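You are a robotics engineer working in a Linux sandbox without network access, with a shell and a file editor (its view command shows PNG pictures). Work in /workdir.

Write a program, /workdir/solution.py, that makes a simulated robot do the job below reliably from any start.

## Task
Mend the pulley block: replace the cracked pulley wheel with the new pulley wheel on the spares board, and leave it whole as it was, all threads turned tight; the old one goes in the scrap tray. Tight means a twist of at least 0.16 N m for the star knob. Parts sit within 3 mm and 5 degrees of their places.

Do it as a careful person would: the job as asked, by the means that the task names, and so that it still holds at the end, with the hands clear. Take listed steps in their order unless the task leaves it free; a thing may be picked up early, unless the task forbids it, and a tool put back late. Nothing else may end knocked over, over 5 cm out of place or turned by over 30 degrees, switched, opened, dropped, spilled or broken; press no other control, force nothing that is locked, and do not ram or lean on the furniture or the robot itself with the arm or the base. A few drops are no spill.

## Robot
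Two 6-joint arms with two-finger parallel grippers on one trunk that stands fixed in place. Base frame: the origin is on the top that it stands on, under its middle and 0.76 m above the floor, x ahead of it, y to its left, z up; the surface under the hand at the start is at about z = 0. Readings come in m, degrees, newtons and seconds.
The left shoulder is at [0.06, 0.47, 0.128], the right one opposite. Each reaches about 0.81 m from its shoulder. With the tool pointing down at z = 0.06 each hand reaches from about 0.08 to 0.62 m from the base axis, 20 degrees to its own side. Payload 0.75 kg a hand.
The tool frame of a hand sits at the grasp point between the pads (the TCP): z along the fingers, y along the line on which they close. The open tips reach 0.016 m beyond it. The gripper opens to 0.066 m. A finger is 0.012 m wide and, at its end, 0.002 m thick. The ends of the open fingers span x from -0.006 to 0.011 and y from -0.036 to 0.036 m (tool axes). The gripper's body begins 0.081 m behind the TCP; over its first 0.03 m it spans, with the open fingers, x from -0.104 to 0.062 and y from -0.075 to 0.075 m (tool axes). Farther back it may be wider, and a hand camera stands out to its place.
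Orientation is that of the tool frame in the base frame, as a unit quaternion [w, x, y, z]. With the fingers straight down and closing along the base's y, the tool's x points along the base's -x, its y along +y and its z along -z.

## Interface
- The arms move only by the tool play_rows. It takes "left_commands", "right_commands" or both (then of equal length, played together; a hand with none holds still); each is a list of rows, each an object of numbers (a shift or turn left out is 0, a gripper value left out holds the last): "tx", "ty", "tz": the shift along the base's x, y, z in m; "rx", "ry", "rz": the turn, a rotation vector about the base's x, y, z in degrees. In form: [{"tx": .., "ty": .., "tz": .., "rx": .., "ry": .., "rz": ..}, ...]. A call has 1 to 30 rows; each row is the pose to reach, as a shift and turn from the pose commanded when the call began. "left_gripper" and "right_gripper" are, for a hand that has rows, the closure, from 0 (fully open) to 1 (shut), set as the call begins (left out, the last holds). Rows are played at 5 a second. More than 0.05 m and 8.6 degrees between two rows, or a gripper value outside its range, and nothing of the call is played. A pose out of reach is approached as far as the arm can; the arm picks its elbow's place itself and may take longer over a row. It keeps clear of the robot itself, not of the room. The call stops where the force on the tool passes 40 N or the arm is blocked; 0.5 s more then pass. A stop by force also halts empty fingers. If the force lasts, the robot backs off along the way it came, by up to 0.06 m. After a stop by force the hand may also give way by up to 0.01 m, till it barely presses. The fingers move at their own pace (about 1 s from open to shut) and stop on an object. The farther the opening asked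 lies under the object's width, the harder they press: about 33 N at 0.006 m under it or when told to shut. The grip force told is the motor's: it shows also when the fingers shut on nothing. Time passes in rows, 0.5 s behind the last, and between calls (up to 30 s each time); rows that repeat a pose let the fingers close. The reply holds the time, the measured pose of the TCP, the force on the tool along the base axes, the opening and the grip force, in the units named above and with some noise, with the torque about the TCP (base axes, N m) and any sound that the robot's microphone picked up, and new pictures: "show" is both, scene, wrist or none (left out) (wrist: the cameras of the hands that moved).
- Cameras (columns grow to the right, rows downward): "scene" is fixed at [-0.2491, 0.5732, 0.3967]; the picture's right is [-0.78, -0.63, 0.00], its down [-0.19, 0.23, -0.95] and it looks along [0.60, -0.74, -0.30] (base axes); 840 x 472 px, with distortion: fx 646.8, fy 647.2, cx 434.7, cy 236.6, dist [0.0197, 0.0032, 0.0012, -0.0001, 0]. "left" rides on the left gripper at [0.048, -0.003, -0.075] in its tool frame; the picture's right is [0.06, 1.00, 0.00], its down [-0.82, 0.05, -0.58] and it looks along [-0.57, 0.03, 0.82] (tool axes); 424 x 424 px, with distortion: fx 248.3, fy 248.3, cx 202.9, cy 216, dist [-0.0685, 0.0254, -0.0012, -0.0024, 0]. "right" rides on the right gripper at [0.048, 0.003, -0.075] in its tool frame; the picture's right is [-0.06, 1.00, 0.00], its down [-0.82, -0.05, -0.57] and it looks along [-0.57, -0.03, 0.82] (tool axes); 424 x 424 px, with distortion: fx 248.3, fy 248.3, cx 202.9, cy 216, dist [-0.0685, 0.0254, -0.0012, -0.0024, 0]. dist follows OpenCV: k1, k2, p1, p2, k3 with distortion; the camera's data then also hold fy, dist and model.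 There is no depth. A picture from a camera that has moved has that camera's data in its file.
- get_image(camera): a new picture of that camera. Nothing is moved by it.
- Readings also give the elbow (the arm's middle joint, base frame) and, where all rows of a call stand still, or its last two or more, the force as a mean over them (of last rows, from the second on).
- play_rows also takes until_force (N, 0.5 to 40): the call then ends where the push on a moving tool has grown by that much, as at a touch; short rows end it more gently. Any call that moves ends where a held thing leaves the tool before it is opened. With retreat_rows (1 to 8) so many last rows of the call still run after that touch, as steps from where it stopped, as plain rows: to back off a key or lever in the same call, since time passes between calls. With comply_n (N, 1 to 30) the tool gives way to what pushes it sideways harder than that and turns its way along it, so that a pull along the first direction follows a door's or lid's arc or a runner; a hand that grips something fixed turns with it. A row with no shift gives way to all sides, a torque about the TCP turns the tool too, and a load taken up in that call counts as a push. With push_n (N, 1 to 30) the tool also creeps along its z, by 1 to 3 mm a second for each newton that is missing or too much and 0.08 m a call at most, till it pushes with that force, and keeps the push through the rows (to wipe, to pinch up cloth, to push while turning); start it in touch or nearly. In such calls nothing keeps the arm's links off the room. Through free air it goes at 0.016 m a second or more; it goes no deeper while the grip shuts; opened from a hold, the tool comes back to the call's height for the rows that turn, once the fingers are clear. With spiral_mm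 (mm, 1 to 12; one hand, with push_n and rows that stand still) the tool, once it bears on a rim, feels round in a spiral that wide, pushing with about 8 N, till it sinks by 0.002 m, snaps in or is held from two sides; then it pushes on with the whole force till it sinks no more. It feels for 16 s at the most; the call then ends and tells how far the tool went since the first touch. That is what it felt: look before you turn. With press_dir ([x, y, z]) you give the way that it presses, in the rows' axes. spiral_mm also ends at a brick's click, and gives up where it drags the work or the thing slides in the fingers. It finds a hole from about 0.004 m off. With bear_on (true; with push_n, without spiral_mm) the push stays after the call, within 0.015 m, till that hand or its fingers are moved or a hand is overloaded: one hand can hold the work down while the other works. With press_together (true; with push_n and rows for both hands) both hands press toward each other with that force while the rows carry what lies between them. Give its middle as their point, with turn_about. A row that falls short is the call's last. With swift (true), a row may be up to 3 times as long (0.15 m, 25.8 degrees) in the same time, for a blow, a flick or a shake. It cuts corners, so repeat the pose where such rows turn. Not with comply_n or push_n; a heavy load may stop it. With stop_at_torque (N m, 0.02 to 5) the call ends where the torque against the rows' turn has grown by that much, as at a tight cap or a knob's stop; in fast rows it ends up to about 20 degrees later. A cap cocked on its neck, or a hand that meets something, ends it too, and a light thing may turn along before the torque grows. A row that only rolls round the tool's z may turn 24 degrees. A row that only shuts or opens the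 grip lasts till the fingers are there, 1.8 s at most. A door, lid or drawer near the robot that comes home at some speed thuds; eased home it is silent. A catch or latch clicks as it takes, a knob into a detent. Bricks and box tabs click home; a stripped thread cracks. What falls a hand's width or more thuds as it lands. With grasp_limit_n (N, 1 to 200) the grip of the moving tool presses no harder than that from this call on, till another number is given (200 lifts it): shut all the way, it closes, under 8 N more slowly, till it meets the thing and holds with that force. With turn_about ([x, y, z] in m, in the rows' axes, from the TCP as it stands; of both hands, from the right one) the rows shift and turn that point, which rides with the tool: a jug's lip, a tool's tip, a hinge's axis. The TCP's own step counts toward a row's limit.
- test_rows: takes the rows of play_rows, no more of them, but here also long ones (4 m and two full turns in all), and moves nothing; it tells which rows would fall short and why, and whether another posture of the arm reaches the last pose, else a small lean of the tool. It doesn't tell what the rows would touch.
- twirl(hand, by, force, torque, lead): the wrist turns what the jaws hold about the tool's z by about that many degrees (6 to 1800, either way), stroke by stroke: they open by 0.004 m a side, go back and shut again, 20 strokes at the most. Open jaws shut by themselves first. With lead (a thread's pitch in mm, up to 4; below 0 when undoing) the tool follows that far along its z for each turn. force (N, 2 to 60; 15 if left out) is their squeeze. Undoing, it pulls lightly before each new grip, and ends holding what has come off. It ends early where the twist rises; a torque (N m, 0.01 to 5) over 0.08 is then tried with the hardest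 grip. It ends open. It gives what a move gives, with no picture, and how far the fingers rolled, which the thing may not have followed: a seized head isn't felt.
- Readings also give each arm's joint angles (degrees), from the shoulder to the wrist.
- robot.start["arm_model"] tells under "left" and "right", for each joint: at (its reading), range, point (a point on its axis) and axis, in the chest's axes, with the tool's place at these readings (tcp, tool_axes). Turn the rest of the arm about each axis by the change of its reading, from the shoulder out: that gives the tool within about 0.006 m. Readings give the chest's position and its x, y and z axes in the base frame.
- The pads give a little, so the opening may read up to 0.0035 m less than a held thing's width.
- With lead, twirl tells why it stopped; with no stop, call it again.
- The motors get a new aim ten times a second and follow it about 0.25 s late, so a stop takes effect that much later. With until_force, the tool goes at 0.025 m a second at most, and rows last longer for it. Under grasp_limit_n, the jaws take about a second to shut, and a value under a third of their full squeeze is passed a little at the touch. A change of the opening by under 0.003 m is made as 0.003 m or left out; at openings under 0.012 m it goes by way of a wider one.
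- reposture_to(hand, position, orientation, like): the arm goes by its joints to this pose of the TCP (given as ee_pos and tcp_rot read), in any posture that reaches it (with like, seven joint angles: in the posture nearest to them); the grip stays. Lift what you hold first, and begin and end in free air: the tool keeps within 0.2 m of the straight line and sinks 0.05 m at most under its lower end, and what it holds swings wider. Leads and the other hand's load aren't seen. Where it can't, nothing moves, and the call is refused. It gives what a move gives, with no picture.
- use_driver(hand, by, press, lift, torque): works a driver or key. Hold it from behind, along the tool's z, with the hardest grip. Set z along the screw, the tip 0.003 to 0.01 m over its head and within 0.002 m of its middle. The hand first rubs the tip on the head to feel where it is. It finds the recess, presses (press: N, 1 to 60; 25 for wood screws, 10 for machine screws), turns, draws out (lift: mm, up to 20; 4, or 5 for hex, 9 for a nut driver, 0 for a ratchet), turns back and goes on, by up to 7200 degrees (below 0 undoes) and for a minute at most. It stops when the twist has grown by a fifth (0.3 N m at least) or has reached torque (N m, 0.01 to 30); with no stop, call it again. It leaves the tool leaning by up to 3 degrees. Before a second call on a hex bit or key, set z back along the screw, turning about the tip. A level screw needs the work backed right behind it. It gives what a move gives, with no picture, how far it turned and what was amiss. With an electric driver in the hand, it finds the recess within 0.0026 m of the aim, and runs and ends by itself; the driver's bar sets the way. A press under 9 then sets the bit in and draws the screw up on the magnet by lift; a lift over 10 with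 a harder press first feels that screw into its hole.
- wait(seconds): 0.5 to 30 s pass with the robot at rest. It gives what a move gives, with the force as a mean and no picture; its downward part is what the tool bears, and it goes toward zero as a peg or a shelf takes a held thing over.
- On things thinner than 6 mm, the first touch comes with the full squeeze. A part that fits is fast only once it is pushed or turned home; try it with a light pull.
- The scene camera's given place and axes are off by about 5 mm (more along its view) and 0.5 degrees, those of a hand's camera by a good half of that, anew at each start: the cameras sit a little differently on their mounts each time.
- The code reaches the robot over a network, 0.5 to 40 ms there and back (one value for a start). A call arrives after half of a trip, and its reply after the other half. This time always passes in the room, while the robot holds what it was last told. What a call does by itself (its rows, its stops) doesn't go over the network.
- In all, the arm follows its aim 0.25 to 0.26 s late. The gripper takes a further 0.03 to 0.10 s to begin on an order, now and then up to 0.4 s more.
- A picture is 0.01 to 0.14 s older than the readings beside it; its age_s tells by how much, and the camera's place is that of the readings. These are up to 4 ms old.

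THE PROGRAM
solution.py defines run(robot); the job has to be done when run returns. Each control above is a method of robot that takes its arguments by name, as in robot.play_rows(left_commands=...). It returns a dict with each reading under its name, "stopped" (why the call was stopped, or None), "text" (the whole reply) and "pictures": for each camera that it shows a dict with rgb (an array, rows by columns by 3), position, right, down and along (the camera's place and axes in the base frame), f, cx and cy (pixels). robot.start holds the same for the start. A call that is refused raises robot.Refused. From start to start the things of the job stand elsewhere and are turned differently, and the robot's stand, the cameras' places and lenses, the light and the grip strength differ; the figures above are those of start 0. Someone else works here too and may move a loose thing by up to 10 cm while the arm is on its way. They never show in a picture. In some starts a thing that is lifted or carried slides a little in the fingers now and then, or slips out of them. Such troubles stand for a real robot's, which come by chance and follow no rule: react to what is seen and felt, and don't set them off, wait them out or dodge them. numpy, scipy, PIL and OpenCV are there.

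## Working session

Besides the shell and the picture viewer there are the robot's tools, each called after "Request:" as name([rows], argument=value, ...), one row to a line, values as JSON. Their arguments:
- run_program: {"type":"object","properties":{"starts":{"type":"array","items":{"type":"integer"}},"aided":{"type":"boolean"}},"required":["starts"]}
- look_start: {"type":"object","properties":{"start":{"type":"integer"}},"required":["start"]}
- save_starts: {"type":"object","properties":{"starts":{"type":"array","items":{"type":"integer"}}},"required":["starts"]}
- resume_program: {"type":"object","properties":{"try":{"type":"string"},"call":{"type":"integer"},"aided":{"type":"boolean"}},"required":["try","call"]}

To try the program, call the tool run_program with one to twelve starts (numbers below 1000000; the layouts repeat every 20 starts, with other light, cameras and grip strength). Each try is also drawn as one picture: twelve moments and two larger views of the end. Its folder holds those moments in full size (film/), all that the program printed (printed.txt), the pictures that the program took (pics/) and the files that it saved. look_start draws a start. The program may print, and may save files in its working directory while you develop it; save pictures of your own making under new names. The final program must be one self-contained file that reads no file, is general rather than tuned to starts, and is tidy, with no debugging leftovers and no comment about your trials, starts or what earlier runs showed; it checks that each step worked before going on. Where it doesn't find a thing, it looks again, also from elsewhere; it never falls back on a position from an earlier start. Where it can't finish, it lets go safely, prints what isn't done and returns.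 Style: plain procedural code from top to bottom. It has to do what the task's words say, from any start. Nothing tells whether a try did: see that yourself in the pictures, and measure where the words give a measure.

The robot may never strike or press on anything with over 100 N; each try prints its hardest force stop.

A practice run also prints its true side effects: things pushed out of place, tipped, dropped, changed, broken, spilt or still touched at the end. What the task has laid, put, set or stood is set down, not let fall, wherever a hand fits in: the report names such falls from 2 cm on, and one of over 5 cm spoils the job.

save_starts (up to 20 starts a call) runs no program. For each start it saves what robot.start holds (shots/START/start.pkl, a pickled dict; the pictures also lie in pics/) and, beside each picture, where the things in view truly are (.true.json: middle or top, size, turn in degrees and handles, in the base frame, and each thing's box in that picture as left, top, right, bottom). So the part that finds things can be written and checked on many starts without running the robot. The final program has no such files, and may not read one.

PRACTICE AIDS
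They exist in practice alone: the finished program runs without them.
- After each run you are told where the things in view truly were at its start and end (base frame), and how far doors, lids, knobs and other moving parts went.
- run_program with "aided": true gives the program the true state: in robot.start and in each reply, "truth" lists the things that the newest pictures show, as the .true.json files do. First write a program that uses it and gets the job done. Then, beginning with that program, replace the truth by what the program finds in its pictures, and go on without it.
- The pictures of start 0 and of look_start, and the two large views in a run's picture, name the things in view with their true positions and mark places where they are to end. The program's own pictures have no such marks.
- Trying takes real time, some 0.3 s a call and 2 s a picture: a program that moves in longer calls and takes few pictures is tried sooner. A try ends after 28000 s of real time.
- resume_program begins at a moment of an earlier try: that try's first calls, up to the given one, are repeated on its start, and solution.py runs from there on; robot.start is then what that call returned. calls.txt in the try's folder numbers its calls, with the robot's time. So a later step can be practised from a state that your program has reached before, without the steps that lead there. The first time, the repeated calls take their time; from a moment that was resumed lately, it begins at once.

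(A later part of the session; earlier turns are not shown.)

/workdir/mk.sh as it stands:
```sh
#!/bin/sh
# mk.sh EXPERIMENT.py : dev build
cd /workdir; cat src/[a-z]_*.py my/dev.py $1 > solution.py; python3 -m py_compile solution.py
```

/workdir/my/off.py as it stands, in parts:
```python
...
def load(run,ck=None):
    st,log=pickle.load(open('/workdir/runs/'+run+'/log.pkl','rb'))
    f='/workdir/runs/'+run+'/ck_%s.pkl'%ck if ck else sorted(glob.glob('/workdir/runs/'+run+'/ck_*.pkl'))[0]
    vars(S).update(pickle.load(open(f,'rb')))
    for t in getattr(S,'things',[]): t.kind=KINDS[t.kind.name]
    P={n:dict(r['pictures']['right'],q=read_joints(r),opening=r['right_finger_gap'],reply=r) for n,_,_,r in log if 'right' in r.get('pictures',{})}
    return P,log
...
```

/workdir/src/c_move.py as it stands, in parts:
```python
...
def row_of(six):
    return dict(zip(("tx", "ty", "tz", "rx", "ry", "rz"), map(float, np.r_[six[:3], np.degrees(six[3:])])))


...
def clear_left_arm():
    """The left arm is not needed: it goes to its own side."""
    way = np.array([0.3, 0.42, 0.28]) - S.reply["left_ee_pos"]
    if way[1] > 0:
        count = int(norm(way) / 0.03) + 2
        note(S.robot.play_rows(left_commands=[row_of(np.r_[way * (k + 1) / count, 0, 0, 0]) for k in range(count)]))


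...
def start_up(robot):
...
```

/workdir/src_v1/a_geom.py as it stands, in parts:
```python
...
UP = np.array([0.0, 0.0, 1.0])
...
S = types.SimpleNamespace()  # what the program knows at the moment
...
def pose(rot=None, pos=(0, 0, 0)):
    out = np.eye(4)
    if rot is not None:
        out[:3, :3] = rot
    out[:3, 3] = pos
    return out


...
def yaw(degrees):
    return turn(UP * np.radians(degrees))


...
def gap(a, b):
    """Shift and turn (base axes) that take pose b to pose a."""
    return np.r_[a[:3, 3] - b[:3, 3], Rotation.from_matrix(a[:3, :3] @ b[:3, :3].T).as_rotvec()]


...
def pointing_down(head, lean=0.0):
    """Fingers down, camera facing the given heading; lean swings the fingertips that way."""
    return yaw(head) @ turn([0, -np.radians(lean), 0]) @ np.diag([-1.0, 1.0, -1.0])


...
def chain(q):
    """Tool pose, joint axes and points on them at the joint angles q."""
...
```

```bash
cd /workdir && cat src/g_handle.py src/h_knob.py
```

```text
# ---------------------------------------------------------------- taking and putting

MISSES = np.array([[0, 0], [0, 0], [0, 0], [1, 0], [-1, 0], [0, 1], [0, -1]]) * 1.2 * MM  # aims at a stud, try by try


def grasp_pose(part, at, head, lean=0.0):
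    """The hand's pose with the part between the pads and the fingertips just over what it lies on."""
    rot = pointing_down(head, lean)
    middle = apply(at, part.kind.height / 2 * UP)
    tips = max(at[2, 3], 0) + (0.002 if part.kind.height > 0.01 else 0.001) + 0.005 * abs(rot[2, 0])
    depth = (middle[2] - tips) / -rot[2, 2]
    return pose(rot, middle - rot @ [part.kind.pad, 0, TIP - depth])


def finger_room(part, at, head):
    """How far the open fingers stay from other things round a part that lies at that pose."""
    fingers = [[0, side * (part.kind.width / 2 + 0.006), 0] for side in (1, -1)]
    return clearance(apply(upright(at[:3, 3], head), fingers), part).min()


def grasp_heading(part, wanted):
    """The heading nearest to the wanted one at which the part can be gripped with room for the fingers."""
    at, period = place_of(part), part.kind.period
    nearest = wanted + wrapped(bearing(at) - wanted, period) if period else wanted
    if part.fitted:
        return nearest
    heads = [nearest + k * (period or 30) for k in (0, 1, -1, 2, -2, 3) if abs(k * (period or 30)) <= 90]
    return max(heads, key=lambda head: min(0.015, finger_room(part, at, head)))


def on_block(at):
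    return (np.abs(apply(inv(S.block), at[:3, 3])[:2]) < BASE_HALF).all()


def grips(part):
    return -0.0055 < opening() - part.kind.width < 0.003


def hold(part, at):
    """Notes that the part, which was at that pose, is now in the hand."""
    facing_hand = heading(-hand()[:3, 0]) - bearing(at)
    at = at @ pose(yaw(facing_hand - (wrapped(facing_hand, part.kind.period) if part.kind.period else 0)))
    part.hold = inv(hand()) @ at
    part.hold[1, 3] = -(part.hold[:3, :3] @ (part.kind.height / 2 * UP))[1]
    S.held, part.fitted, part.at = part, False, at


def check_hold(part):
    """Measures how the part sits in the fingers. Returns the picture."""
    pic = look()
    at = find(part, pic, hand() @ part.hold, 0.008, 6, least=0.6)
    if at is not None:
        part.hold = inv(hand()) @ at
    return pic


def wiggle_to(z):
    """Presses or pulls toward a height, circling a little wherever the part catches on the stud."""
    way = np.sign(z - hand()[2, 3])
    for radius in (0, 0.0012, 0.0022):
        if radius:
            middle = at_height(aimed(), hand()[2, 3])
            offsets = list(ring(radius, 0, count=6)) * 2 + [np.zeros(3)]
            move(*[shifted(middle, side + way * 0.0005 * (k - 3) * UP) for k, side in enumerate(offsets)], free=False)
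        creep(z)
        if hand()[2, 3] < z + 0.003 if way < 0 else not held_back() and hand()[2, 3] > z - 0.008:
            return True
    return False


def try_to_take(part, head, lean):
    kind = part.kind
    at = place_of(part)
    target = grasp_pose(part, at, head, lean)
    over = shifted(target, (kind.height + 0.003) * UP)
    grip(kind.width + (0.007 if part.fitted and kind is WASHER else 0.015))
    travel(at_height(over, max(over[2, 3] + 0.004, STUD_TOP + TIP + 0.004 if on_block(at) else 0)))
    measure_drag()
    pic = look()
    if part.fitted:
        if not track_block(pic, 1):
            return False
        at = place_of(part)
    else:
        at = find(part, pic, at, 0.01)
        if at is None:
            return False
        part.at = at
    if kind.period:
        head += wrapped(bearing(at) - head, kind.period)
    target = grasp_pose(part, at, head, lean)
    settle(shifted(target, (kind.height + 0.003) * UP))
    if creep(target[2, 3], 0.002) < kind.height / 2:
        grip(0)
        if grips(part):
            clear = STUD_TOP + 0.012 - at[2, 3] if on_block(at) else 0.016
            hold(part, at)
            if wiggle_to(hand()[2, 3] + clear):
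                return True
            raise Trouble("the %s is stuck" % kind.name)
        grip(kind.width + 0.014)
    creep(over[2, 3], 0.004)
    return False


def drag_clear(part):
    """Draws a part that lies too close to something into the open, with the shut fingertips on its top."""
    at = part.at
    way = max(ring(0.035, 0, count=12), key=lambda way: finger_room(part, shifted(at, way), bearing(at)))
    top = apply(at, [0 if part.kind.half else 0.01, 0, part.kind.height])
    rot = pointing_down(bearing(S.block) + wrapped(bearing(at) - bearing(S.block), 180))
    target = pose(rot, top - rot @ [0.004, 0, TIP])
    grip(0)
    travel(shifted(target, 0.012 * UP))
    creep(target[2, 3] - 0.003)
    move(at_height(shifted(target, way), part.kind.height + TIP - 0.004), step=0.002, free=False)
    creep(aimed()[2, 3] + 0.025, 0.004)
    part.at = upright(at[:3, 3] * [1, 1, 0] + way, bearing(at))


def take(part, head=None, lean=0.0):
    """Takes a part off its stud or from where it lies."""
    for attempt in range(7):
        if part.fitted:
            sight_block()
        else:
            locate(part)
        wanted = (bearing(S.block) if head is None else head) + (0, 0, 35, -35, 0, 70, -70)[attempt]
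        wanted = grasp_heading(part, wanted)
        if not on_block(place_of(part)) and finger_room(part, part.at, wanted) < 0.004 and attempt % 3 < 2:
            drag_clear(part)
        elif try_to_take(part, wanted, lean):
            return doubt_lag(0.3)
    raise Trouble("the %s could not be gripped" % part.kind.name)


def let_go(part):
    part.at, S.held = hand() @ part.hold, None
    grip(opening() + 0.009)
    creep(hand()[2, 3] + part.kind.height + 0.004, 0.004)
    doubt_lag(0.3)


def lower(part, target, floor):
    """Lowers a held part onto a surface at that height and lets go, unless it meets something higher."""
    tips = [[x, side * (opening() / 2 + 0.002), TIP] for x in (-0.001, 0.009) for side in (1, -1)]
    lowest = np.r_[apply(target @ part.hold, part.kind.body), apply(target, tips)][:, 2].min()
    z = target[2, 3] + floor - lowest
    travel(at_height(target, z + 0.014))
    if creep(z - 0.0015, 0.002) > 0.007:
        creep(z + 0.03, 0.004)
        return False
    let_go(part)
    return True


def park(part):
    """Sets the held part down on the bench."""
    for _ in range(3):
        spot = free_spot(part)
        travel(at_height(spot @ inv(part.hold), 0.06))
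        check_hold(part)
        if lower(part, spot @ inv(part.hold), 0):
            part.at = upright(part.at[:3, 3] * [1, 1, 0], bearing(part.at))
            return locate(part)
        S.room = np.minimum(S.room, from_axis(CELLS, spot, part.kind.half)).astype(np.float32)
    raise Trouble("the %s could not be set down" % part.kind.name)


def held_squarely(part):
    x, _, z = part.hold[:3, 3]
    on_pad = abs(x - part.kind.pad) < (0.0012 if part.kind is KNOB else 0.004)
    deep = -0.005 < z - TIP < min(0.007, part.kind.height - 0.0035)
    return tilt(part.hold) > 180 - (3 if part.kind is KNOB else 7) and on_pad and deep


def take_squarely(part, head=None, lean=0.0):
    """Takes a part, and takes it anew from the flat bench if it sits askew in the fingers."""
    take(part, head, lean)
    for _ in range(3):
        check_hold(part)
        if held_squarely(part):
            return
        park(part)
        take(part)


def take_anew(part):
    park(part)
    sight_block()
    take_squarely(part)


def line_up(part, head, attempt):
    """Brings the held part over its stud, as the pictures show both. Returns the hand's pose just over the tip."""
    def over_stud(height):
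        spot = apply(S.block, np.r_[part.seat[:2, 3] + MISSES[attempt], STUD_TOP + height])
        return upright(spot, bearing(S.block) + head) @ inv(part.hold)

    if attempt == 2:
        take_anew(part)
    for round_ in range(3):
        travel(over_stud(0.012))
        pic = check_hold(part)
        if round_ < 2 and not held_squarely(part):
            take_anew(part)
        elif track_block(pic, 1) or round_:
            break
        else:
            sight_block()
    return over_stud(0.004)


def fit_on(part):
    """Slides the held part down its stud, or the plate down both, and lets go of it on its seat."""
    seat = part.seat[2, 3]
    stages = [foot for foot in (STUD_TOP - 0.006, STUD_SHOULDER - 0.006) if foot > seat] + [seat - 0.0012]
    for attempt in range(len(MISSES)):
        target = line_up(part, 0, attempt)
        settle(target)
        lead = target[2, 3] - STUD_TOP - 0.004
        if all(wiggle_to(foot + lead) for foot in stages):
            check_hold(part)
            if (hand() @ part.hold)[2, 3] < seat + 0.005:
                let_go(part)
                part.fitted, part.at = True, None
                return
        wiggle_to(target[2, 3] + 0.006)
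    raise Trouble("the %s did not go onto its stud" % part.kind.name)


def over_tray(tray, height, lean):
    """The hand's pose over the tray's nearer half."""
    head = outward(tray.at[:3, 3])
    return pose(pointing_down(head, lean), tray.at[:3, 3] * [1, 1, 0] - 0.015 * yaw(head)[:, 0] + height * UP)


def lean_for(tray):
    return next((lean for lean in range(0, 45, 5) if reachable(over_tray(tray, CARRY, lean))), 45)


def in_tray(part, tray):
    return np.abs(apply(inv(tray.at), part.at[:3, 3])[:2]).max() < 0.045


def scrap(part, tray):
    """Lays the held wheel in the tray, and looks whether it lies there."""
    for attempt in range(4):
        travel(over_tray(tray, CARRY, lean_for(tray)))
        at = find(tray, check_hold(part), tray.at, 0.02)
        if at is not None:
            tray.at = at
        elif attempt % 2 == 0:
            locate(tray)
            continue
        target = over_tray(tray, 0.03, lean_for(tray))
        target = shifted(target, (target[:3, 3] - (target @ part.hold)[:3, 3]) * [1, 1, 0])
        if lower(part, target, TRAY_FLOOR):
            part.at = pose(None, part.at[:3, 3] * [1, 1, 0] + TRAY_FLOOR * UP)
            locate(part)
            locate(tray)
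            return in_tray(part, tray)
    raise Trouble("the cracked wheel could not be set down in the tray")


# ---------------------------------------------------------------- the knobs

ROLL = 150  # each stroke rolls the wrist from this angle on one side to the same on the other
TIGHT = 0.25  # twist to which a knob is tightened, N m


def grip_knob(knob, roll):
    """Grips a knob that is on its thread by two lobes, with the wrist rolled to about that angle."""
    for attempt in range(4):
        at = place_of(knob)
        grip(KNOB.width + 0.016)
        if norm(gap(shifted(at, TIP * UP), aimed())[:3]) > 0.008:
            travel(grasp_pose(knob, shifted(at, 0.03 * UP), outward(at[:3, 3]) - roll))
            measure_drag()
        else:
            spin(S.goal[5] - roll, rate=23)
        seen = find(knob, look(), at, 0.007, 30)
        if seen is not None:
            S.block = shifted(S.block, (seen[:3, 3] - at[:3, 3]) * [1, 1, 0])
            knob.seat = upright(knob.seat[:3, 3], bearing(seen) - bearing(S.block))
            wanted = outward(seen[:3, 3]) - roll + 15 * np.sign(roll)
            target = grasp_pose(knob, place_of(knob), grasp_heading(knob, wanted))
            settle(target, 0.6 * MM)
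            grip(0)
            if grips(knob):
                return
            grip(KNOB.width + 0.016)
        travel(at_height(aimed(), CARRY + 0.01))
        sight_block()
    raise Trouble("the star knob could not be gripped")


def turn_knob(knob, degrees, rate, **options):
    """Turns the gripped knob anticlockwise and follows its thread. Returns how far it went."""
    before = S.q[5]
    spin(degrees, PITCH * degrees / 360, rate, free=False, **options)
    done = before - S.q[5]
    knob.seat = shifted(knob.seat, PITCH * done / 360 * UP) @ pose(yaw(done))
    return done


def comes_off():
    """Pulls lightly at the gripped knob, and eases off again if the thread holds it."""
    start, z = aimed()[2, 3], hand()[2, 3]
    for pull in (0.004, 0.006, 0.008, 0.01, 0.013):
        creep(z + pull, 0.002)
        if held_back():
            break
        if hand()[2, 3] > z + 0.0035:
            return True
    creep(start, 0.002)
    return False


def unscrew(knob):
    """Turns a knob off its stud and keeps it in the hand."""
    sight_block()
    for _ in range(16):
        grip_knob(knob, ROLL)
        if knob.seat[2, 3] < KNOB_FOOT + 0.1 * MM:
            turn_knob(knob, 30, 5)
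        turn_knob(knob, S.goal[5] + ROLL, 20)
        at = inv(hand()) @ place_of(knob)
        if knob.seat[2, 3] > STUD_TOP - 0.003 and comes_off():
            hold(knob, hand() @ at)
            creep(hand()[2, 3] + 0.012, 0.003)
            return doubt_lag(0.3)
    raise Trouble("the star knob did not come off")


def start_thread(knob):
    """Sets the held knob on the stud's tip and turns it until the thread holds it."""
    for attempt in range(len(MISSES)):
        stud = apply(S.block, knob.seat[:3, 3])
        target = line_up(knob, outward(stud) + ROLL + 15 - bearing(S.block), attempt)
        measure_drag()
        settle(target, 0.4 * MM)
        lead = target[2, 3] - STUD_TOP - 0.004
        creep(lead + STUD_TOP - 0.003, 0.001)
        spin(S.goal[5] - ROLL - 15, -PITCH, 10, free=False, stop_at_torque=0.15)
        if S.reply["stopped"]:
            spin(S.goal[5] + ROLL + 15, PITCH, 10, free=False)
        at = inv(S.block) @ hand() @ knob.hold
        if not comes_off():
            knob.seat = upright(np.r_[knob.seat[:2, 3], at[2, 3]], bearing(at))
            knob.fitted, knob.at, S.held = True, None, None
            return
        creep(target[2, 3] + 0.008, 0.003)
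    raise Trouble("the star knob did not find its thread")


def twist_felt():
    return float(S.reply["right_moment"] @ -hand()[:3, 2])


def screw_home(knob):
    """Turns a knob that is on its thread down to the washer and tightens it."""
    idle = []
    for _ in range(14):
        grip_knob(knob, -ROLL)
        near = knob.seat[2, 3] < KNOB_FOOT + 0.003
        turn_knob(knob, S.goal[5] - ROLL, 7 if near else 15, stop_at_torque=0.12)
        if not S.reply["stopped"]:
            idle.append(twist_felt())
            continue
        enough, count = TIGHT + np.median(idle or [0.08]), 0
        while S.goal[5] < ROLL + 15:
            turn_knob(knob, 0 if count else -1.5, 3)
            count = count + 1 if twist_felt() > enough else 0
            if count == 3:
                return
    raise Trouble("the star knob did not get tight")
```

```bash
cd /workdir && cat src/z_run.py my/dev.py my/full.py my/r.sh my/sum.sh
```

```text
# ---------------------------------------------------------------- the job

def get_ready(robot):
    """Finds everything. Returns the parts above the cracked wheel from the top down, both wheels and the tray."""
    start_up(robot)
    clear_left_arm()
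    find_block()
    measure_friction()
    pics = survey_block()
    learn_bench_colour(pics)
    side = cracked_side(pics)
    seats = [(KNOB, side, KNOB_FOOT), (KNOB, -side, KNOB_FOOT), (WASHER, side, 0.058), (WASHER, -side, 0.058),
             (PLATE, 0, 0.05), (SPACER, side, 0.041), (OLD_WHEEL, side, 0.021),
             (SPACER, -side, 0.041), (NEW_WHEEL, -side, 0.021), (SPACER, side, BASE_TOP), (SPACER, -side, BASE_TOP)]
    *stack, old = [new_thing(kind, pose(None, [x, 0, z])) for kind, x, z in seats][:7]
    tray = new_thing(TRAY, None, shifted(S.block, [0, 0.23, 0]))
    tray.at = search(tray, tray.at[:3, 3])
    pics.append(look_at(np.array([0.14, min(S.block[1, 3] - 0.08, -0.18), 0]), 90, 0.25))
    new = new_thing(NEW_WHEEL, old.seat, shifted(S.block, [0.03, -0.27, 0]))
    new.at = search(new, new.at[:3, 3])
    map_bench(pics + S.pics)
    plate = stack[4]
    plate.at = free_spot(plate)  # the longest part has the first choice of room
    return stack, old, new, tray


def take_off(part):
    if part.kind is KNOB and part.fitted:
        unscrew(part)
    else:
        take(part)
    park(part)


def throw_out(wheel, tray):
    for _ in range(3):
        locate(tray)
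        take(wheel, bearing(S.block) if wheel.fitted else outward(wheel.at[:3, 3]), lean_for(tray))
        if scrap(wheel, tray):
            return
    raise Trouble("the cracked wheel did not get into the tray")


def put_on(part):
    sight_block()
    if part.fitted:
        unscrew(part)
    elif part.kind is NEW_WHEEL:
        take_squarely(part, heading(S.block[:3, 3] - part.at[:3, 3]), -10)
    else:
        take_squarely(part)
    if part.kind is KNOB:
        start_thread(part)
        screw_home(part)
        grip(KNOB.width + 0.016)
        travel(at_height(aimed(), CARRY + 0.01))
    else:
        fit_on(part)


def put_down_blindly(part):
    """Lowers whatever the fingers hold over a free spot until it bears, and opens them."""
    S.held = None
    part.at = free_spot(part)
    travel(pose(pointing_down(bearing(part.at)), part.at[:3, 3] + CARRY * UP))
    for z in np.linspace(CARRY - 0.01, TIP + 0.002, 11):
        if creep(z, 0.003) > 0.005:
            break
    grip(JAW)


def find_dropped(part):
    """Finds a part that has left the pads, wherever it has come to lie."""
    part.at, S.held = hand() @ part.hold, None
    if opening() > 0.004:
        put_down_blindly(part)
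    travel(at_height(aimed(), max(aimed()[2, 3], CARRY + 0.01)))
    grip(JAW)
    part.at = search(part, part.at[:3, 3], np.arange(0, 0.08, 0.012))
    x, y, z = apply(inv(S.block), part.at[:3, 3])
    if part.kind is KNOB and np.hypot(x - part.seat[0, 3], y) < 0.004 and z > KNOB_FOOT - 0.004:
        part.fitted, part.at, part.seat = True, None, upright([part.seat[0, 3], 0, z], bearing(part.at) - bearing(S.block))


def insist(step, part, *more):
    """Does a step, and does it anew if the part slips from the fingers on the way."""
    for _ in range(5):
        try:
            return step(part, *more)
        except Slipped:
            find_dropped(part)
    raise Trouble("the %s keeps slipping" % part.kind.name)


def job(robot):
    stack, old, new, tray = get_ready(robot)
    for part in stack:
        insist(take_off, part)
    insist(throw_out, old, tray)
    for part in [new] + stack[::-1]:
        insist(put_on, part)
    travel(at_height(aimed(), 0.22))


# dev helpers, appended after the program's source
import pickle, glob, time, os, copy, functools, traceback
np.set_printoptions(precision=2,suppress=True,linewidth=200)
KINDS={k.name:k for k in (KNOB,WASHER,SPACER,PLATE,OLD_WHEEL,NEW_WHEEL,TRAY,BASE)}
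class Rec:
    def __init__(s,robot): s.r=robot;s.start=robot.start;s.Refused=robot.Refused;s.log=[];s.n=0
    def __getattr__(s,name):
        f=getattr(s.r,name)
        def g(**k):
            r=f(**k);s.n+=1;s.log.append((s.n,name,k,r))
            if r.get('stopped'): print(' '*DEPTH[0],s.n,'STOPPED',r['stopped'])
            for l in r['text'].split('\n'):
                if l and not l.startswith(('left_','right_','chest','time','right joints','left joints','truth','stops so','stopped')): print(' '*DEPTH[0],s.n,'TEXT',l[:150])
            return r
        return g
def truth(name,r=None):
    t=(r or S.reply).get('truth',[]);t=t['things'] if isinstance(t,dict) else t
    return [(x['centre'],x['yaw'],x['tilt']) for x in t if x['name']==name]
def checkpoint(tag):
    d={k:v for k,v in vars(S).items() if k not in ('robot','pics')};d['calls']=S.robot.n
    pickle.dump(d,open('ck_%s.pkl'%tag,'wb'))
def restore(robot,path):
    d=pickle.load(open('/workdir/runs/'+path,'rb'));robot.n=d.pop('calls');vars(S).update(d);S.robot=robot;S.pics=[]
    for t in S.things: t.kind=KINDS[t.kind.name]
def state():
    h=inv(S.block)@hand() if S.block is not None else hand();r=S.reply
    return 'hand %s h%.0f z%s q7 %.0f gap %.1f F%s M%s'%(np.round(h[:3,3]*1000,1),heading(-h[:3,0]),np.round(np.degrees(h[:2,2]),1),S.q[5],1000*opening(),r['right_ft_force'],r['right_moment'])
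def st(tag=''): print(S.robot.n,tag,state())
def extra():
    print('   >>',[l for l in S.reply['text'].split('\n') if not l.startswith(('left','right_','chest','time','right joints'))])
def short(v):
    if isinstance(v,np.ndarray) and v.shape==(4,4): return '<%s y%.0f t%.1f>'%(np.round(v[:3,3]*1000,1),bearing(v),tilt(v))
    if isinstance(v,types.SimpleNamespace):
        if hasattr(v,'kind'): return v.kind.name
        if hasattr(v,'share'): return 'fit(%d %.2f %s)'%(v.good,v.share,short(v.at))
        return getattr(v,'name','ns')
    if isinstance(v,dict): return 'pic'
    if isinstance(v,(float,np.floating)): return '%.4g'%v
    if isinstance(v,(list,tuple)): return '[..]'
    return str(v)
DEPTH=[0];TRUE={'star knob':'star knob','washer':'nylon washer','spacer':'brass spacer','cover plate':'cover plate','cracked wheel':'cracked pulley wheel','new wheel':'pulley wheel','scrap tray':'scrap tray'}
def trace(name,enter=False,after=None):
    f=globals()[name]
    def g(*a,**k):
        text='%s(%s)'%(name,', '.join(map(short,a)))
        if enter: print(' '*DEPTH[0]+'%d > %s'%(S.robot.n if hasattr(S,'robot') else 0,text))
        if enter=='ck' and hasattr(S,'robot'): checkpoint('%d'%S.robot.n)
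        DEPTH[0]+=1
        try: r=f(*a,**k)
        finally: DEPTH[0]-=1
        if not enter or after: print(' '*DEPTH[0]+'%d %s -> %s %s'%(S.robot.n,name if enter else text,short(r),after(r,*a) if after else ''))
        return r
    globals()[name]=g
FITS=[];OUT=['done']
_refine=refine
def refine(*a):
    f=_refine(*a);FITS.append(f);return f
def after_find(r,thing,*a):
    fs=[f for f in FITS if r is not None and f.at is r] or sorted(FITS,key=lambda f:-f.good)[:1];del FITS[:]
    out=' '.join('%d %.2f'%(f.good,f.share) for f in fs)
    t=truth(TRUE[thing.kind.name])
    if t and r is not None:
        c=apply(r,[0,0,thing.kind.height/2]);b=min(t,key=lambda x:norm(c-x[0]));out+=' true-est %s yaw %s tilt %s'%(np.round((b[0]-c)*1000,1),b[1],b[2])
    return out
def after_block(r,*a):
    t=truth('pulley bracket');return short(S.block)+(' true %s'%(t[0],) if t else '')
def setup_trace():
    for n in ('take_off','throw_out','put_on','screw_home','find_dropped'): trace(n,'ck')
    for n in ('take','park','fit_on','unscrew','start_thread','scrap','search','locate','try_to_take','sight_block','line_up','grip_knob','lower','drag_clear','take_anew','put_down_blindly'): trace(n,True)
    trace('find',after=after_find);trace('track_block',after=after_block)
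    trace('survey_block',after=lambda r:'%d views cal %s fingers %s lag %s '%(len(S.views),S.cal,S.finger_view is not None,S.lag)+after_block(r))
    trace('check_hold',after=lambda r,p:short(p.hold))
    for n in ('creep','grip','settle','turn_knob','comes_off'): trace(n,after=lambda *a:state())
    trace('free_spot');trace('cracked_side')
def run(robot):
    robot=Rec(robot);setup_trace();t=time.time()
    try: experiment(robot)
    except Exception as e: print(traceback.format_exc()[-1200:]);OUT[0]=repr(e)
    finally:
        pickle.dump((robot.start,robot.log),open('log.pkl','wb'));print(' '*3000+'\n'+OUT[0]);print('calls',robot.n,'real %.0f'%(time.time()-t),'sim',S.reply['time_s'])
def experiment(robot): job(robot)
#!/bin/sh
# r.sh RUN CALL : dev build that resumes the job at a checkpoint
cd /workdir; cat > my/res.py <<F
def experiment(robot):
    restore(robot,'$1/ck_$2.pkl');S.drag=getattr(S,'drag',7.5)
    stack=S.things[:6];old=S.things[6];tray,new=S.things[-2:]
    steps=[(take_off,p) for p in stack]+[(throw_out,old,tray)]+[(put_on,p) for p in [new]+stack[::-1]]
    for a in steps[$3:]: insist(*a)
    travel(at_height(aimed(), 0.22))
F
./mk.sh my/res.py
#!/bin/sh
# sum.sh RUN : unusual events of each start
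for d in /workdir/runs/$1_start*; do echo "== $(basename $d) $(tail -2 $d/printed.txt | tr '\n' ' ' | cut -c1-110)"; grep -v '^ *$' $d/printed.txt | awk '$1>45' | grep -E 'STOPPED|TEXT|find_dropped|> search|drag_clear|take_anew|blindly|-> None [0-9]|track_block.*False|line_up.*, [1-9]\)|park\(new' | grep -v 'torque grew' | sed 's/^ *//' | cut -c1-${2:-130} | head -${3:-14}; done
```

```bash
cd /workdir && ls runs | tail -30 && grep -v '^ *$' runs/015_start8/printed.txt | awk '$1>=300' | head -70 | cut -c1-220; ls runs/015_start8 | head -50
```

```text
005_start2
006_start2
007_start2
008_start2
009_start2
010_start2
011_start2
012_start2
013_start0
013_start1
013_start3
013_start4
014_start0
014_start1
014_start3
014_start4
014_start5
014_start6
015_start0
015_start1
015_start10
015_start11
015_start12
015_start13
015_start14
015_start15
015_start6
015_start7
015_start8
015_start9
   300 find(cracked wheel, pic, <[211.5 137.3  97.6] y75 t0.9>, 0.008, 6) -> <[211.5 137.   97.3] y75 t0.7> 71 0.87 true-est [14.4 -1.2 -0.3] yaw -106.0 tilt 1
  300 check_hold(cracked wheel) -> pic <[ 6.8 -0.1 20. ] y180 t160.1>
  300 find(scrap tray, pic, <[216.9 150.8   0.6] y-2 t0.2>, 0.02) -> <[217.4 151.1   0.7] y-2 t0.2> 44 1.00 true-est [14.7 -2.2 -0.7] yaw -92.0 tilt 0
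  300 > lower(cracked wheel, <[213.5 136.1  30. ] y-104 t160.0>, 0.004)
   302 creep(0.02371, 0.002) -> 0.002089 hand [166.5 141.8  25.8] h29 z[17.4  9.7] q7 -1 gap 55.1 F[0.0, 4.6, 5.8] M[-0.4, 0.02, -0.03]
   303 grip(0.0641) -> None hand [166.4 141.7  25.4] h29 z[17.4  9.7] q7 -1 gap 64.1 F[-1.9, -5.3, 2.3] M[-0.02, -0.03, 0.0]
   304 creep(0.0494, 0.004) -> 0.008085 hand [165.2 141.6  41.3] h29 z[16.6  9.4] q7 -1 gap 64.1 F[-0.8, -1.7, -5.7] M[0.23, -0.14, 0.0]
  304 > locate(cracked wheel)
   306 find(cracked wheel, pic, <[214.2 137.9   4. ] y0 t0.0>, 0.02, 12) -> <[214.5 138.5   4. ] y-0 t0.0> 87 0.91 true-est [14.5 -2.5  0. ] yaw -105.0 tilt 0
  306 > locate(scrap tray)
   308 find(scrap tray, pic, <[217.4 151.1   0.7] y-2 t0.2>, 0.02, 12) -> <[217.3 150.2   0.7] y-1 t0.3> 79 0.92 true-est [14.8 -1.3 -0.7] yaw -92.0 tilt 0
308 > put_on(new wheel)
 308 > sight_block()
  310 track_block(pic, 8) -> True <[201.7 -81.1   0. ] y47 t0.0> true ([0.214, -0.083, 0.038], -134.0, 0)
 310 > take(new wheel, 91.83, -10)
  310 > locate(new wheel)
   312 find(new wheel, pic, <[ 211.9 -400.7    9.6] y-0 t0.0>, 0.02, 12) -> <[ 212.2 -400.5    9.3] y-0 t0.1> 101 0.94 true-est [ 8.8 -1.5 -0.3] yaw 41.0 tilt 0
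  312 > try_to_take(new wheel, 91.83, -10)
   313 grip(0.0722) -> None hand [-222.7 -227.2  154.4] h-0 z[ 0.9 -0.2] q7 -23 gap 64.1 F[6.0, 4.4, 1.6] M[0.04, -0.28, -0.01]
   315 creep(0.06768, 0.002) -> -0.0005899 hand [-220.7 -223.3   68.3] h45 z[-6.9 -7.3] q7 -52 gap 64.1 F[1.0, 1.2, -7.1] M[0.12, -0.26, 0.05]
   316 find(new wheel, pic, <[ 212.2 -400.5    9.3] y-0 t0.1>, 0.01) -> <[ 213.  -400.5    8.6] y-0 t0.0> 79 0.73 true-est [ 8.  -1.5  0.4] yaw 41.0 tilt 0
   319 settle(<[ 212.9 -395.8   51. ] y-88 t170.0>) -> None hand [-221.3 -224.2   51.2] h45 z[-6.9 -7. ] q7 -52 gap 64.1 F[0.0, 0.2, 6.6] M[-0.16, 0.21, -0.07]
     320 TEXT right hand out of reach, approached as far as the arm can: row 9 (row 9: the arm would meet the robot's body; short by 0.004 m and 0.0 degrees)
   320 creep(0.02798, 0.002) -> 0.01011 hand [-220.9 -224.4   38.1] h45 z[-6.8 -7. ] q7 -51 gap 64.1 F[0.6, 0.3, 5.3] M[-0.14, 0.25, -0.03]
   321 creep(0.05168, 0.004) -> -0.01011 hand [-220.2 -223.7   61.8] h45 z[-6.5 -7. ] q7 -53 gap 64.1 F[1.5, 1.6, -8.0] M[0.13, -0.25, 0.03]
  321 > locate(new wheel)
   323 find(new wheel, pic, <[ 213.  -400.5    8.6] y-0 t0.0>, 0.02, 12) -> <[ 212.4 -400.6    8.5] y-0 t0.1> 104 0.96 true-est [ 8.6 -1.4  0.5] yaw 41.0 tilt 0
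  323 > try_to_take(new wheel, 91.83, -10)
   324 grip(0.0722) -> None hand [-222.7 -227.7  160.1] h0 z[ 0.4 -0.2] q7 -24 gap 64.1 F[2.2, 1.8, -2.3] M[-0.16, 0.25, 0.03]
   326 creep(0.06686, 0.002) -> 0.0002845 hand [-224.8 -223.4   66.6] h45 z[-7.6 -6.8] q7 -53 gap 64.1 F[1.2, 0.3, -9.4] M[0.13, -0.26, 0.05]
   327 find(new wheel, pic, <[ 212.4 -400.6    8.5] y-0 t0.1>, 0.01) -> <[ 213.1 -400.3    8.3] y-0 t0.1> 81 0.75 true-est [ 7.9 -1.7  0.7] yaw 41.0 tilt 0
   331 settle(<[ 212.9 -395.6   50.7] y-88 t170.0>) -> None hand [-221.2 -224.2   50.6] h45 z[-7.  -7.3] q7 -52 gap 64.1 F[1.1, -0.8, 6.5] M[-0.18, 0.25, -0.04]
     332 TEXT right hand out of reach, approached as far as the arm can: row 8 (row 8: the arm would meet the robot's body; short by 0.003 m and 0.0 degrees)
   332 creep(0.02766, 0.002) -> 0.01139 hand [-221.7 -223.5   39. ] h45 z[-7.2 -7. ] q7 -51 gap 64.1 F[0.9, 0.5, 5.3] M[-0.15, 0.27, -0.05]
   333 creep(0.05085, 0.004) -> -0.01154 hand [-223.1 -223.2   62.4] h45 z[-7.5 -7. ] q7 -53 gap 64.1 F[1.7, 0.5, -8.9] M[0.17, -0.25, 0.07]
  333 > locate(new wheel)
   335 find(new wheel, pic, <[ 213.1 -400.3    8.3] y-0 t0.1>, 0.02, 12) -> <[ 212.2 -400.7    8.3] y-0 t0.1> 106 0.98 true-est [ 8.8 -1.3  0.7] yaw 41.0 tilt 0
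  335 > try_to_take(new wheel, 126.8, -10)
   336 grip(0.0722) -> None hand [-218.8 -229.1  160.9] h-0 z[-0.1 -0.1] q7 -23 gap 64.1 F[2.3, 1.9, -3.5] M[-0.16, 0.23, 0.04]
   338 creep(0.06664, 0.002) -> -0.002086 hand [-229.7 -220.4   68.7] h80 z[-1.8 -9.5] q7 -85 gap 64.1 F[1.4, 1.0, -8.6] M[0.15, -0.24, 0.04]
   339 find(new wheel, pic, <[ 212.2 -400.7    8.3] y-0 t0.1>, 0.01) -> <[ 213.  -400.6    8.2] y-0 t0.1> 83 0.77 true-est [ 8.  -1.4  0.8] yaw 41.0 tilt 0
     340 TEXT right hand out of reach, approached as far as the arm can: row 3 (row 3: the arm would meet the robot's body; short by 0.006 m and 0.0 degrees)
     341 TEXT right hand out of reach, approached as far as the arm can: row 3 (row 3: the arm would meet the robot's body; short by 0.004 m and 1.0 degrees)
     342 TEXT right hand out of reach, approached as far as the arm can: row 5 (row 5: the arm would meet the robot's body; short by 0.005 m and 1.0 degrees)
     343 TEXT right hand out of reach, approached as far as the arm can: row 5 (row 5: the arm would meet the robot's body; short by 0.003 m and 1.0 degrees)
     344 TEXT right hand out of reach, approached as far as the arm can: row 4 (row 4: the arm would meet the robot's body; short by 0.003 m and 1.0 degrees)
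     345 TEXT right hand out of reach, approached as far as the arm can: row 4 (row 4: the arm would meet the robot's body; short by 0.004 m and 1.0 degrees)
   345 settle(<[ 210.2 -396.9   50.6] y-53 t170.0>) -> None hand [-228.6 -221.    63.9] h79 z[-2.6 -8.2] q7 -85 gap 64.1 F[1.6, -0.2, 4.4] M[-0.18, 0.26, -0.03]
     346 TEXT right hand out of reach, approached as far as the arm can: row 1 (row 1: the arm would meet the robot's body; short by 0.008 m and 1.0 degrees)
   346 creep(0.02759, 0.002) -> 0.03612 hand [-228.8 -221.    63.7] h79 z[-2.6 -8.2] q7 -85 gap 64.1 F[1.4, -0.3, 4.7] M[-0.16, 0.24, -0.04]
   347 creep(0.05064, 0.004) -> -0.03404 hand [-223.5 -222.    84.7] h78 z[-2.4 -8.4] q7 -85 gap 64.1 F[0.7, 2.4, -8.8] M[0.17, -0.26, 0.05]
  347 > locate(new wheel)
   349 find(new wheel, pic, <[ 213.  -400.6    8.2] y-0 t0.1>, 0.02, 12) -> <[ 212.3 -400.3    8.2] y-0 t0.1> 102 0.94 true-est [ 8.7 -1.7  0.8] yaw 41.0 tilt 0
  349 > try_to_take(new wheel, 56.83, -10)
   350 grip(0.0722) -> None hand [-203.8 -237.2  175.9] h-6 z[-4.6 -4. ] q7 -12 gap 64.1 F[0.2, 0.9, -3.9] M[-0.11, 0.12, 0.01]
   352 creep(0.06662, 0.002) -> -0.02527 hand [-227.9 -224.8   91.9] h6 z[-13.   -3.9] q7 -18 gap 64.1 F[1.3, -0.4, -8.7] M[0.11, -0.25, 0.06]
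   353 find(new wheel, pic, <[ 212.3 -400.3    8.2] y-0 t0.1>, 0.01) -> <[ 212.7 -400.3    8.3] y-0 t0.1> 87 0.81 true-est [ 8.4 -1.7  0.7] yaw 41.0 tilt 0
   359 settle(<[ 215.2 -396.4   50.7] y-123 t170.0>) -> None hand [-245.1 -220.9   61.5] h6 z[-15.6  -0.8] q7 -21 gap 64.1 F[1.1, 1.9, 6.0] M[-0.14, 0.26, -0.07]
   360 creep(0.02767, 0.002) -> 0.0157 hand [-250.3 -218.2   43.4] h7 z[-15.8  -0.9] q7 -20 gap 64.1 F[0.5, 0.3, 6.1] M[-0.15, 0.24, -0.01]
   361 creep(0.05061, 0.004) -> -0.01325 hand [-241.4 -221.5   63.9] h6 z[-15.5  -0.8] q7 -20 gap 64.1 F[0.9, 0.9, -8.9] M[0.14, -0.25, 0.05]
  361 > locate(new wheel)
   363 find(new wheel, pic, <[ 212.7 -400.3    8.3] y-0 t0.1>, 0.02, 12) -> <[ 212.2 -400.5    8.3] y-0 t0.1> 102 0.94 true-est [ 8.8 -1.5  0.7] yaw 41.0 tilt 0
  363 > try_to_take(new wheel, 91.83, -10)
   364 grip(0.0722) -> None hand [-211.6 -233.6  149.6] h-5 z[-6.1 -0.4] q7 -16 gap 64.1 F[1.6, -0.6, -5.3] M[0.01, -0.17, 0.04]
    365 TEXT right hand out of reach, approached as far as the arm can: row 13 (row 13: the arm would meet the robot's body; short by 0.008 m and 0.0 degrees)
   366 creep(0.06665, 0.002) -> -0.02037 hand [-240.7 -219.4   87. ] h42 z[-11.1  -5.3] q7 -52 gap 64.1 F[0.9, 0.1, -7.0] M[0.17, -0.25, 0.05]
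   367 find(new wheel, pic, <[ 212.2 -400.5    8.3] y-0 t0.1>, 0.01) -> <[ 212.9 -400.3    8.1] y-0 t0.1> 89 0.86 true-est [ 8.1 -1.7  0.9] yaw 41.0 tilt 0
     368 TEXT right hand out of reach, approached as far as the arm can: row 1 (row 1: the arm would meet the robot's body; short by 0.008 m and 1.0 degrees)
     369 TEXT right hand out of reach, approached as far as the arm can: row 3 (row 3: the arm would meet the robot's body; short by 0.009 m and 3.0 degrees)
     370 TEXT right hand out of reach, approached as far as the arm can: row 3 (row 3: the arm would meet the robot's body; short by 0.004 m and 1.0 degrees)
calls.txt
ck_116.pkl
ck_195.pkl
ck_217.pkl
ck_237.pkl
ck_257.pkl
ck_282.pkl
ck_308.pkl
ck_39.pkl
film
film.png
log.pkl
pics
printed.txt
solution.py
```

```bash
cd /workdir && grep -v '^ *$' runs/015_start12/printed.txt | awk '$1>=195 && $1<=215' | cut -c1-220; cat my/off.py my/show.py; python3 - <<'E'
import pickle
s=pickle.load(open('shots/0/start.pkl','rb'))
print(s.keys()); print(s['arm_model']['right'])
E
```

```text
   197 settle(<[ 234.8 -203.6   87.3] y-60 t180.0>) -> None hand [-46.6   0.1  86.9] h-0 z[ 0.2 -0. ] q7 -63 gap 31.3 F[1.2, 0.9, 3.8] M[-0.2, 0.18, 0.0]
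   198 creep(0.0763, 0.002) -> -6.122e-05 hand [-46.7   0.5  76.2] h0 z[-0.4  0. ] q7 -63 gap 31.3 F[1.3, 1.2, 7.7] M[-0.18, 0.2, -0.05]
   199 grip(0) -> None hand [-46.7  -0.2  76.2] h0 z[-0.1 -0.1] q7 -63 gap 22.3 F[-0.2, 0.5, 10.7] M[-0.07, 0.09, -0.06]
   200 creep(0.1062) -> 0.002209 hand [-46.6   0.1 104. ] h0 z[-0.2 -0.1] q7 -63 gap 22.3 F[0.8, 0.3, -7.9] M[0.23, -0.12, 0.0]
 200 > park(washer)
  200 free_spot(washer) -> <[ 200. -315.    0.] y120 t0.0> 
   202 find(washer, pic, <[ 200.7 -316.1   42.1] y120 t0.4>, 0.008, 6) -> <[ 200.3 -315.9   42.2] y120 t0.4> 31 0.67 true-est [-3.3 -8.1 -0.2] yaw -62.0 tilt 0
  202 check_hold(washer) -> pic <[ 2.9  0.2 18.2] y-180 t179.8>
  202 > lower(washer, <[ 198.7 -312.3   18.2] y-60 t179.8>, 0)
   204 creep(0.01667, 0.002) -> 0.001146 hand [-123.7   86.1   17.8] h-0 z[-0.3 -0. ] q7 -70 gap 22.3 F[-2.3, -2.9, 23.0] M[-0.17, 0.01, -0.11]
     205 STOPPED stopped in row 1 (right hand): the force on the tool passed its limit at 51 N (the readings are from after the stop); the commanded pose is now the measured one
   205 grip(0.0313) -> None hand [-124.1   89.1   18.2] h-1 z[0.  0.4] q7 -71 gap 25.6 F[-0.3, -2.6, -0.3] M[0.08, 0.04, -0.07]
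   206 creep(0.03017, 0.004) -> -0.002289 hand [-122.2   85.2   32.5] h-0 z[ 0.1 -0.4] q7 -70 gap 25.6 F[0.4, 0.2, -8.5] M[0.17, -0.2, 0.07]
  206 > locate(washer)
   208 find(washer, pic, <[ 199.7 -315.8   -0. ] y120 t0.0>, 0.02, 12) -> <[ 198.4 -315.1   -0.1] y120 t0.0> 50 0.83 true-est [-3.4 -8.9  0.1] yaw -63.0 tilt 0
208 > take_off(washer)
 208 > take(washer)
  208 > sight_block()
   210 track_block(pic, 8) -> True <[ 211.4 -163.     0. ] y120 t0.0> true ([0.212, -0.172, 0.038], -62.0, 0)
  210 > try_to_take(washer, 120, 0)
   211 grip(0.0308) -> None hand [-51.3  -0.5 158.7] h0 z[-0.4  0.6] q7 -64 gap 30.6 F[-2.9, -4.7, -0.3] M[0.02, -0.08, 0.0]
   213 creep(0.1093, 0.002) -> 0.0035 hand [ 53.    1.  105.8] h-0 z[-0.3  0.2] q7 -49 gap 30.6 F[1.2, -0.1, -6.4] M[0.24, -0.14, 0.05]
   214 track_block(pic, 1) -> True <[ 211.5 -163.     0. ] y120 t0.0> true ([0.212, -0.172, 0.038], -62.0, 0)
import glob,pickle,sys,time
for f in sorted(glob.glob('/workdir/src/[a-z]_*.py')): exec(open(f).read())
np.set_printoptions(precision=2,suppress=True,linewidth=200)
KINDS={k.name:k for k in (KNOB,WASHER,SPACER,PLATE,OLD_WHEEL,NEW_WHEEL,TRAY,BASE)}
def load(run,ck=None):
    st,log=pickle.load(open('/workdir/runs/'+run+'/log.pkl','rb'))
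    f='/workdir/runs/'+run+'/ck_%s.pkl'%ck if ck else sorted(glob.glob('/workdir/runs/'+run+'/ck_*.pkl'))[0]
    vars(S).update(pickle.load(open(f,'rb')))
    for t in getattr(S,'things',[]): t.kind=KINDS[t.kind.name]
    P={n:dict(r['pictures']['right'],q=read_joints(r),opening=r['right_finger_gap'],reply=r) for n,_,_,r in log if 'right' in r.get('pictures',{})}
    return P,log
class Replay:
    def __init__(s,st,log): s.start=st;s.log=log;s.n=0;s.Refused=KeyError
    def __getattr__(s,name):
        def g(**k):
            s.n+=1;return s.log[s.n-1][3]
        return g
def replay_start(run):
    st,log=pickle.load(open('/workdir/runs/'+run+'/log.pkl','rb'))
    start_up(Replay(st,log));clear_left_arm();find_block();measure_friction();pics=survey_block();learn_bench_colour(pics)
    P={n:dict(r['pictures']['right'],q=read_joints(r),opening=r['right_finger_gap'],reply=r) for n,_,_,r in log if 'right' in r.get('pictures',{})}
    return P,log
def truth(name,r):
    t=r.get('truth',[]);t=t['things'] if isinstance(t,dict) else t
    return [(x['centre'],x['yaw'],x['tilt']) for x in t if x['name']==name]
def crop(pic,mid,half=60,sc=3,pts=(),pts2=(),text=''):
    x,y=int(mid[0])-half,int(mid[1])-half
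    im=cv2.warpAffine(pic['rgb'][...,::-1].copy(),np.array([[sc,0,-x*sc],[0,sc,-y*sc]],float),(int(2*half*sc),int(2*half*sc)),flags=cv2.INTER_CUBIC)
    for P,c in ((pts,(0,255,0)),(pts2,(255,0,255))):
        for p in P: cv2.circle(im,(int(round((p[0]-x)*sc)),int(round((p[1]-y)*sc))),1,c,-1)
    cv2.putText(im,text,(3,14),0,.45,(0,255,255),1)
    return im
def outline_px(kind,pic,at):
    seen=inv(camera_of(pic))@at;return project(pic,apply(seen,facing(kind.outline,inv(seen)[:3,3])))
def tile(kind,pic,at,text='',size=300,gamma=1):
    px=outline_px(kind,pic,at);h=min(200,max(24,np.ptp(px,axis=0).max()*.62))
    if gamma!=1: pic=dict(pic,rgb=((pic['rgb']/255)**gamma*255).astype('u1'))
    return cv2.resize(crop(pic,px.mean(0),int(h),size/2/int(h),px,text=text),(size,size))
def sheet(ims,cols,name='/workdir/my/z.png'):
    ims=list(ims)
    while len(ims)%cols: ims.append(ims[0]*0)
    cv2.imwrite(name,np.vstack([np.hstack(ims[i:i+cols]) for i in range(0,len(ims),cols)]))
import sys,pickle,cv2,numpy as np
# show.py RUN cols crop(x0,y0,x1,y1|full) scale call...
st,log=pickle.load(open('runs/'+sys.argv[1]+'/log.pkl','rb'))
cols=int(sys.argv[2]);c=[0,0,424,424] if sys.argv[3]=='full' else list(map(int,sys.argv[3].split(',')));sc=float(sys.argv[4])
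P={n:r['pictures']['right']['rgb'] for n,_,_,r in log if 'right' in r.get('pictures',{})}
ns=[]
for a in sys.argv[5:]:
    if '-' in a: lo,hi=map(int,a.split('-'));ns+=[n for n in P if lo<=n<=hi]
    else: ns.append(min(P,key=lambda n:abs(n-int(a))))
ims=[]
for n in ns:
    im=cv2.resize(P[n][c[1]:c[3],c[0]:c[2],::-1],None,fx=sc,fy=sc,interpolation=cv2.INTER_CUBIC if sc>1 else cv2.INTER_AREA).copy();cv2.putText(im,str(n),(4,16),0,.55,(0,255,255),1);ims.append(im)
while len(ims)%cols: ims.append(ims[0]*0)
cv2.imwrite('my/z.png',np.vstack([np.hstack(ims[i:i+cols]) for i in range(0,len(ims),cols)]))
dict_keys(['stopped', 'text', 'time_s', 'left_ee_pos', 'left_tcp_rot', 'left_ft_force', 'left_moment', 'left_finger_gap', 'left_finger_force', 'left_joint angles', 'left_elbow', 'right_ee_pos', 'right_tcp_rot', 'right_ft_force', 'right_moment', 'right_finger_gap', 'right_finger_force', 'right_joint angles', 'right_elbow', 'chest position', 'chest axes', 'pictures', 'arm_model'])
{'at': [40.05, 5.16, 0.0, 83.71, 0.09, 91.7, 39.93], 'range': [[-175.0, 175.0], [-104.0, 70.0], [0.0, 0.0], [2.0, 178.0], [-175.0, 175.0], [-105.0, 126.0], [-175.0, 175.0]], 'point': [[0.06, -0.47, -0.048], [0.06, -0.47, 0.0], [0.06, -0.47, 0.0], [0.126, -0.4145, 0.2935], [0.2791, -0.2858, 0.2974], [0.3556, -0.2215, 0.2994], [0.3547, -0.222, 0.1947]], 'axis': [[0.0, 0.0, 1.0], [-0.6435, 0.7655, 0.0], [0.0, 0.0, 0.0], [-0.6435, 0.7655, 0.0], [0.7653, 0.6433, 0.0198], [-0.6435, 0.7655, 0.0015], [-0.0086, -0.0052, -1.0]], 'slides': [False, False, False, False, False, False, False], 'tcp': [0.354, -0.2225, 0.0997], 'tool_axes': [[-1.0, -0.0013, 0.0078], [-0.0014, 1.0, -0.0052], [-0.0078, -0.0052, -1.0]]}
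```

```bash
cd /workdir && cat > my/e20.py <<'E'
def experiment(robot):
    start_up(robot);clear_left_arm()
    sh=S.points[0]*[1,1,0]
    def test(targets):
        first=chain(S.aim)[0]
        return robot.r.test_rows(right_commands=[row_of(gap(t,first)) for t in targets])
    r=test([pose(pointing_down(92,-10),[.212,-.396,z]) for z in (.1,.06,.04,.02)])
    print({k:v for k,v in r.items() if k!='pictures'})
    r=test([pose(pointing_down(20,0),[.212,-.396,z]) for z in (.1,.02)])
    print({k:v for k,v in r.items() if k!='pictures'})
    out=[];t=time.time()
    for direction in (25,80):
      for lean in (-10,0,10):
        for rel in (-120,-90,-60,-30,0,30,60,90,120):
            rs=np.arange(.26,.09,-.01)
            r=test([pose(pointing_down(direction+rel,lean),sh+yaw(direction)[:,0]*x+.02*UP) for x in rs])
            out.append((direction,lean,rel,r['text']))
    print(time.time()-t)
    pickle.dump(out,open('tests.pkl','wb'))
E
./mk.sh my/e20.py
```

```text
(no output)
```

Request:
run_program(starts=[8], aided=true)

```text
start 8: the program ran to its end; ended at 4 s after 57 calls; force stops 0; side effects: none; picture: runs/016_start8/film.png
truly, at the start (base frame, m): pulley bracket middle [0.216, -0.08, 0.038], turned -134.0 degrees; brass spacer middle [0.25, -0.044, 0.046], turned -134.0 degrees; pulley wheel middle [0.25, -0.044, 0.031], turned -134.0 degrees; nylon washer middle [0.25, -0.044, 0.062], turned -134.0 degrees; brass spacer middle [0.181, -0.116, 0.046], turned -134.0 degrees; pulley wheel middle [0.221, -0.402, 0.019], turned 41.0 degrees; nylon washer middle [0.181, -0.116, 0.062], turned -134.0 degrees; cover plate middle [0.216, -0.08, 0.054], turned -134.0 degrees; star knob middle [0.25, -0.044, 0.079], turned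 -134.0 degrees; star knob middle [0.181, -0.116, 0.079], turned -134.0 degrees; cracked pulley wheel middle [0.181, -0.116, 0.031], turned -134.0 degrees; scrap top [0.232, 0.149, 0.004], turned -92.0 degrees; scrap tray middle [0.232, 0.149, 0.016], turned -92.0 degrees; pulley block leaflet middle [0.513, -0.175, 0.133], turned -102.0 degrees; spares board middle [0.253, -0.378, 0.011], turned -99.0 degrees; tee shirt middle [0.486, 0.36, 0.022], its own corners (two of the hem, then the upper outer ends) [[0.741, 0.246, 0.003], [0.741, 0.408, 0.009], [0.396, 0.455, 0.035], [0.385, 0.253, 0.046]], the middle of its top edge [0.265, 0.364, 0.008], 34% lying open
truly, at the end (base frame, m): pulley bracket middle [0.216, -0.08, 0.038], turned -134.0 degrees; brass spacer middle [0.25, -0.044, 0.046], turned -134.0 degrees; pulley wheel middle [0.25, -0.044, 0.031], turned -134.0 degrees; nylon washer middle [0.25, -0.044, 0.062], turned -134.0 degrees; brass spacer middle [0.181, -0.116, 0.046], turned -134.0 degrees; pulley wheel middle [0.221, -0.402, 0.019], turned 41.0 degrees; nylon washer middle [0.181, -0.116, 0.062], turned -134.0 degrees; cover plate middle [0.216, -0.08, 0.054], turned -134.0 degrees; star knob middle [0.25, -0.044, 0.079], turned -134.0 degrees; star knob middle [0.181, -0.116, 0.079], turned -134.0 degrees; cracked pulley wheel middle [0.181, -0.116, 0.031], turned -134.0 degrees; scrap top [0.232, 0.149, 0.004], turned -92.0 degrees; pulley block leaflet middle [0.513, -0.175, 0.133], turned -102.0 degrees; spares board middle [0.253, -0.378, 0.011], turned -99.0 degrees; tee shirt middle [0.486, 0.36, 0.022], its own corners (two of the hem, then the upper outer ends) [[0.741, 0.246, 0.003], [0.741, 0.408, 0.009], [0.396, 0.455, 0.035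], [0.385, 0.253, 0.046]], the middle of its top edge [0.265, 0.364, 0.008], 34% lying open; shorts middle [0.489, 0.559, 0.01], its own corners (two of the hem, then the upper outer ends) [[0.227, 0.656, 0.002], [0.277, 0.425, 0.002], [0.742, 0.488, 0.014], [0.687, 0.686, 0.002]], the middle of its top edge [0.722, 0.569, 0.006], 49% lying open
                                                                                                                                                                                                                                                                                                                                                                                                                                                                                                                                                                                                                                                                                                                                                                                                                                                                                                                                                                                                                                                                                                                                                                                                                                                                                                                                                                                                                                                                                                                                                                                                                                                                                                                                                                                                                                                                                                                                                                                                                                                                                                                                    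                                                                                                                                                                                                                                                                                                                                                                                                                                   
done
calls 1 real 9 sim 3.1
```

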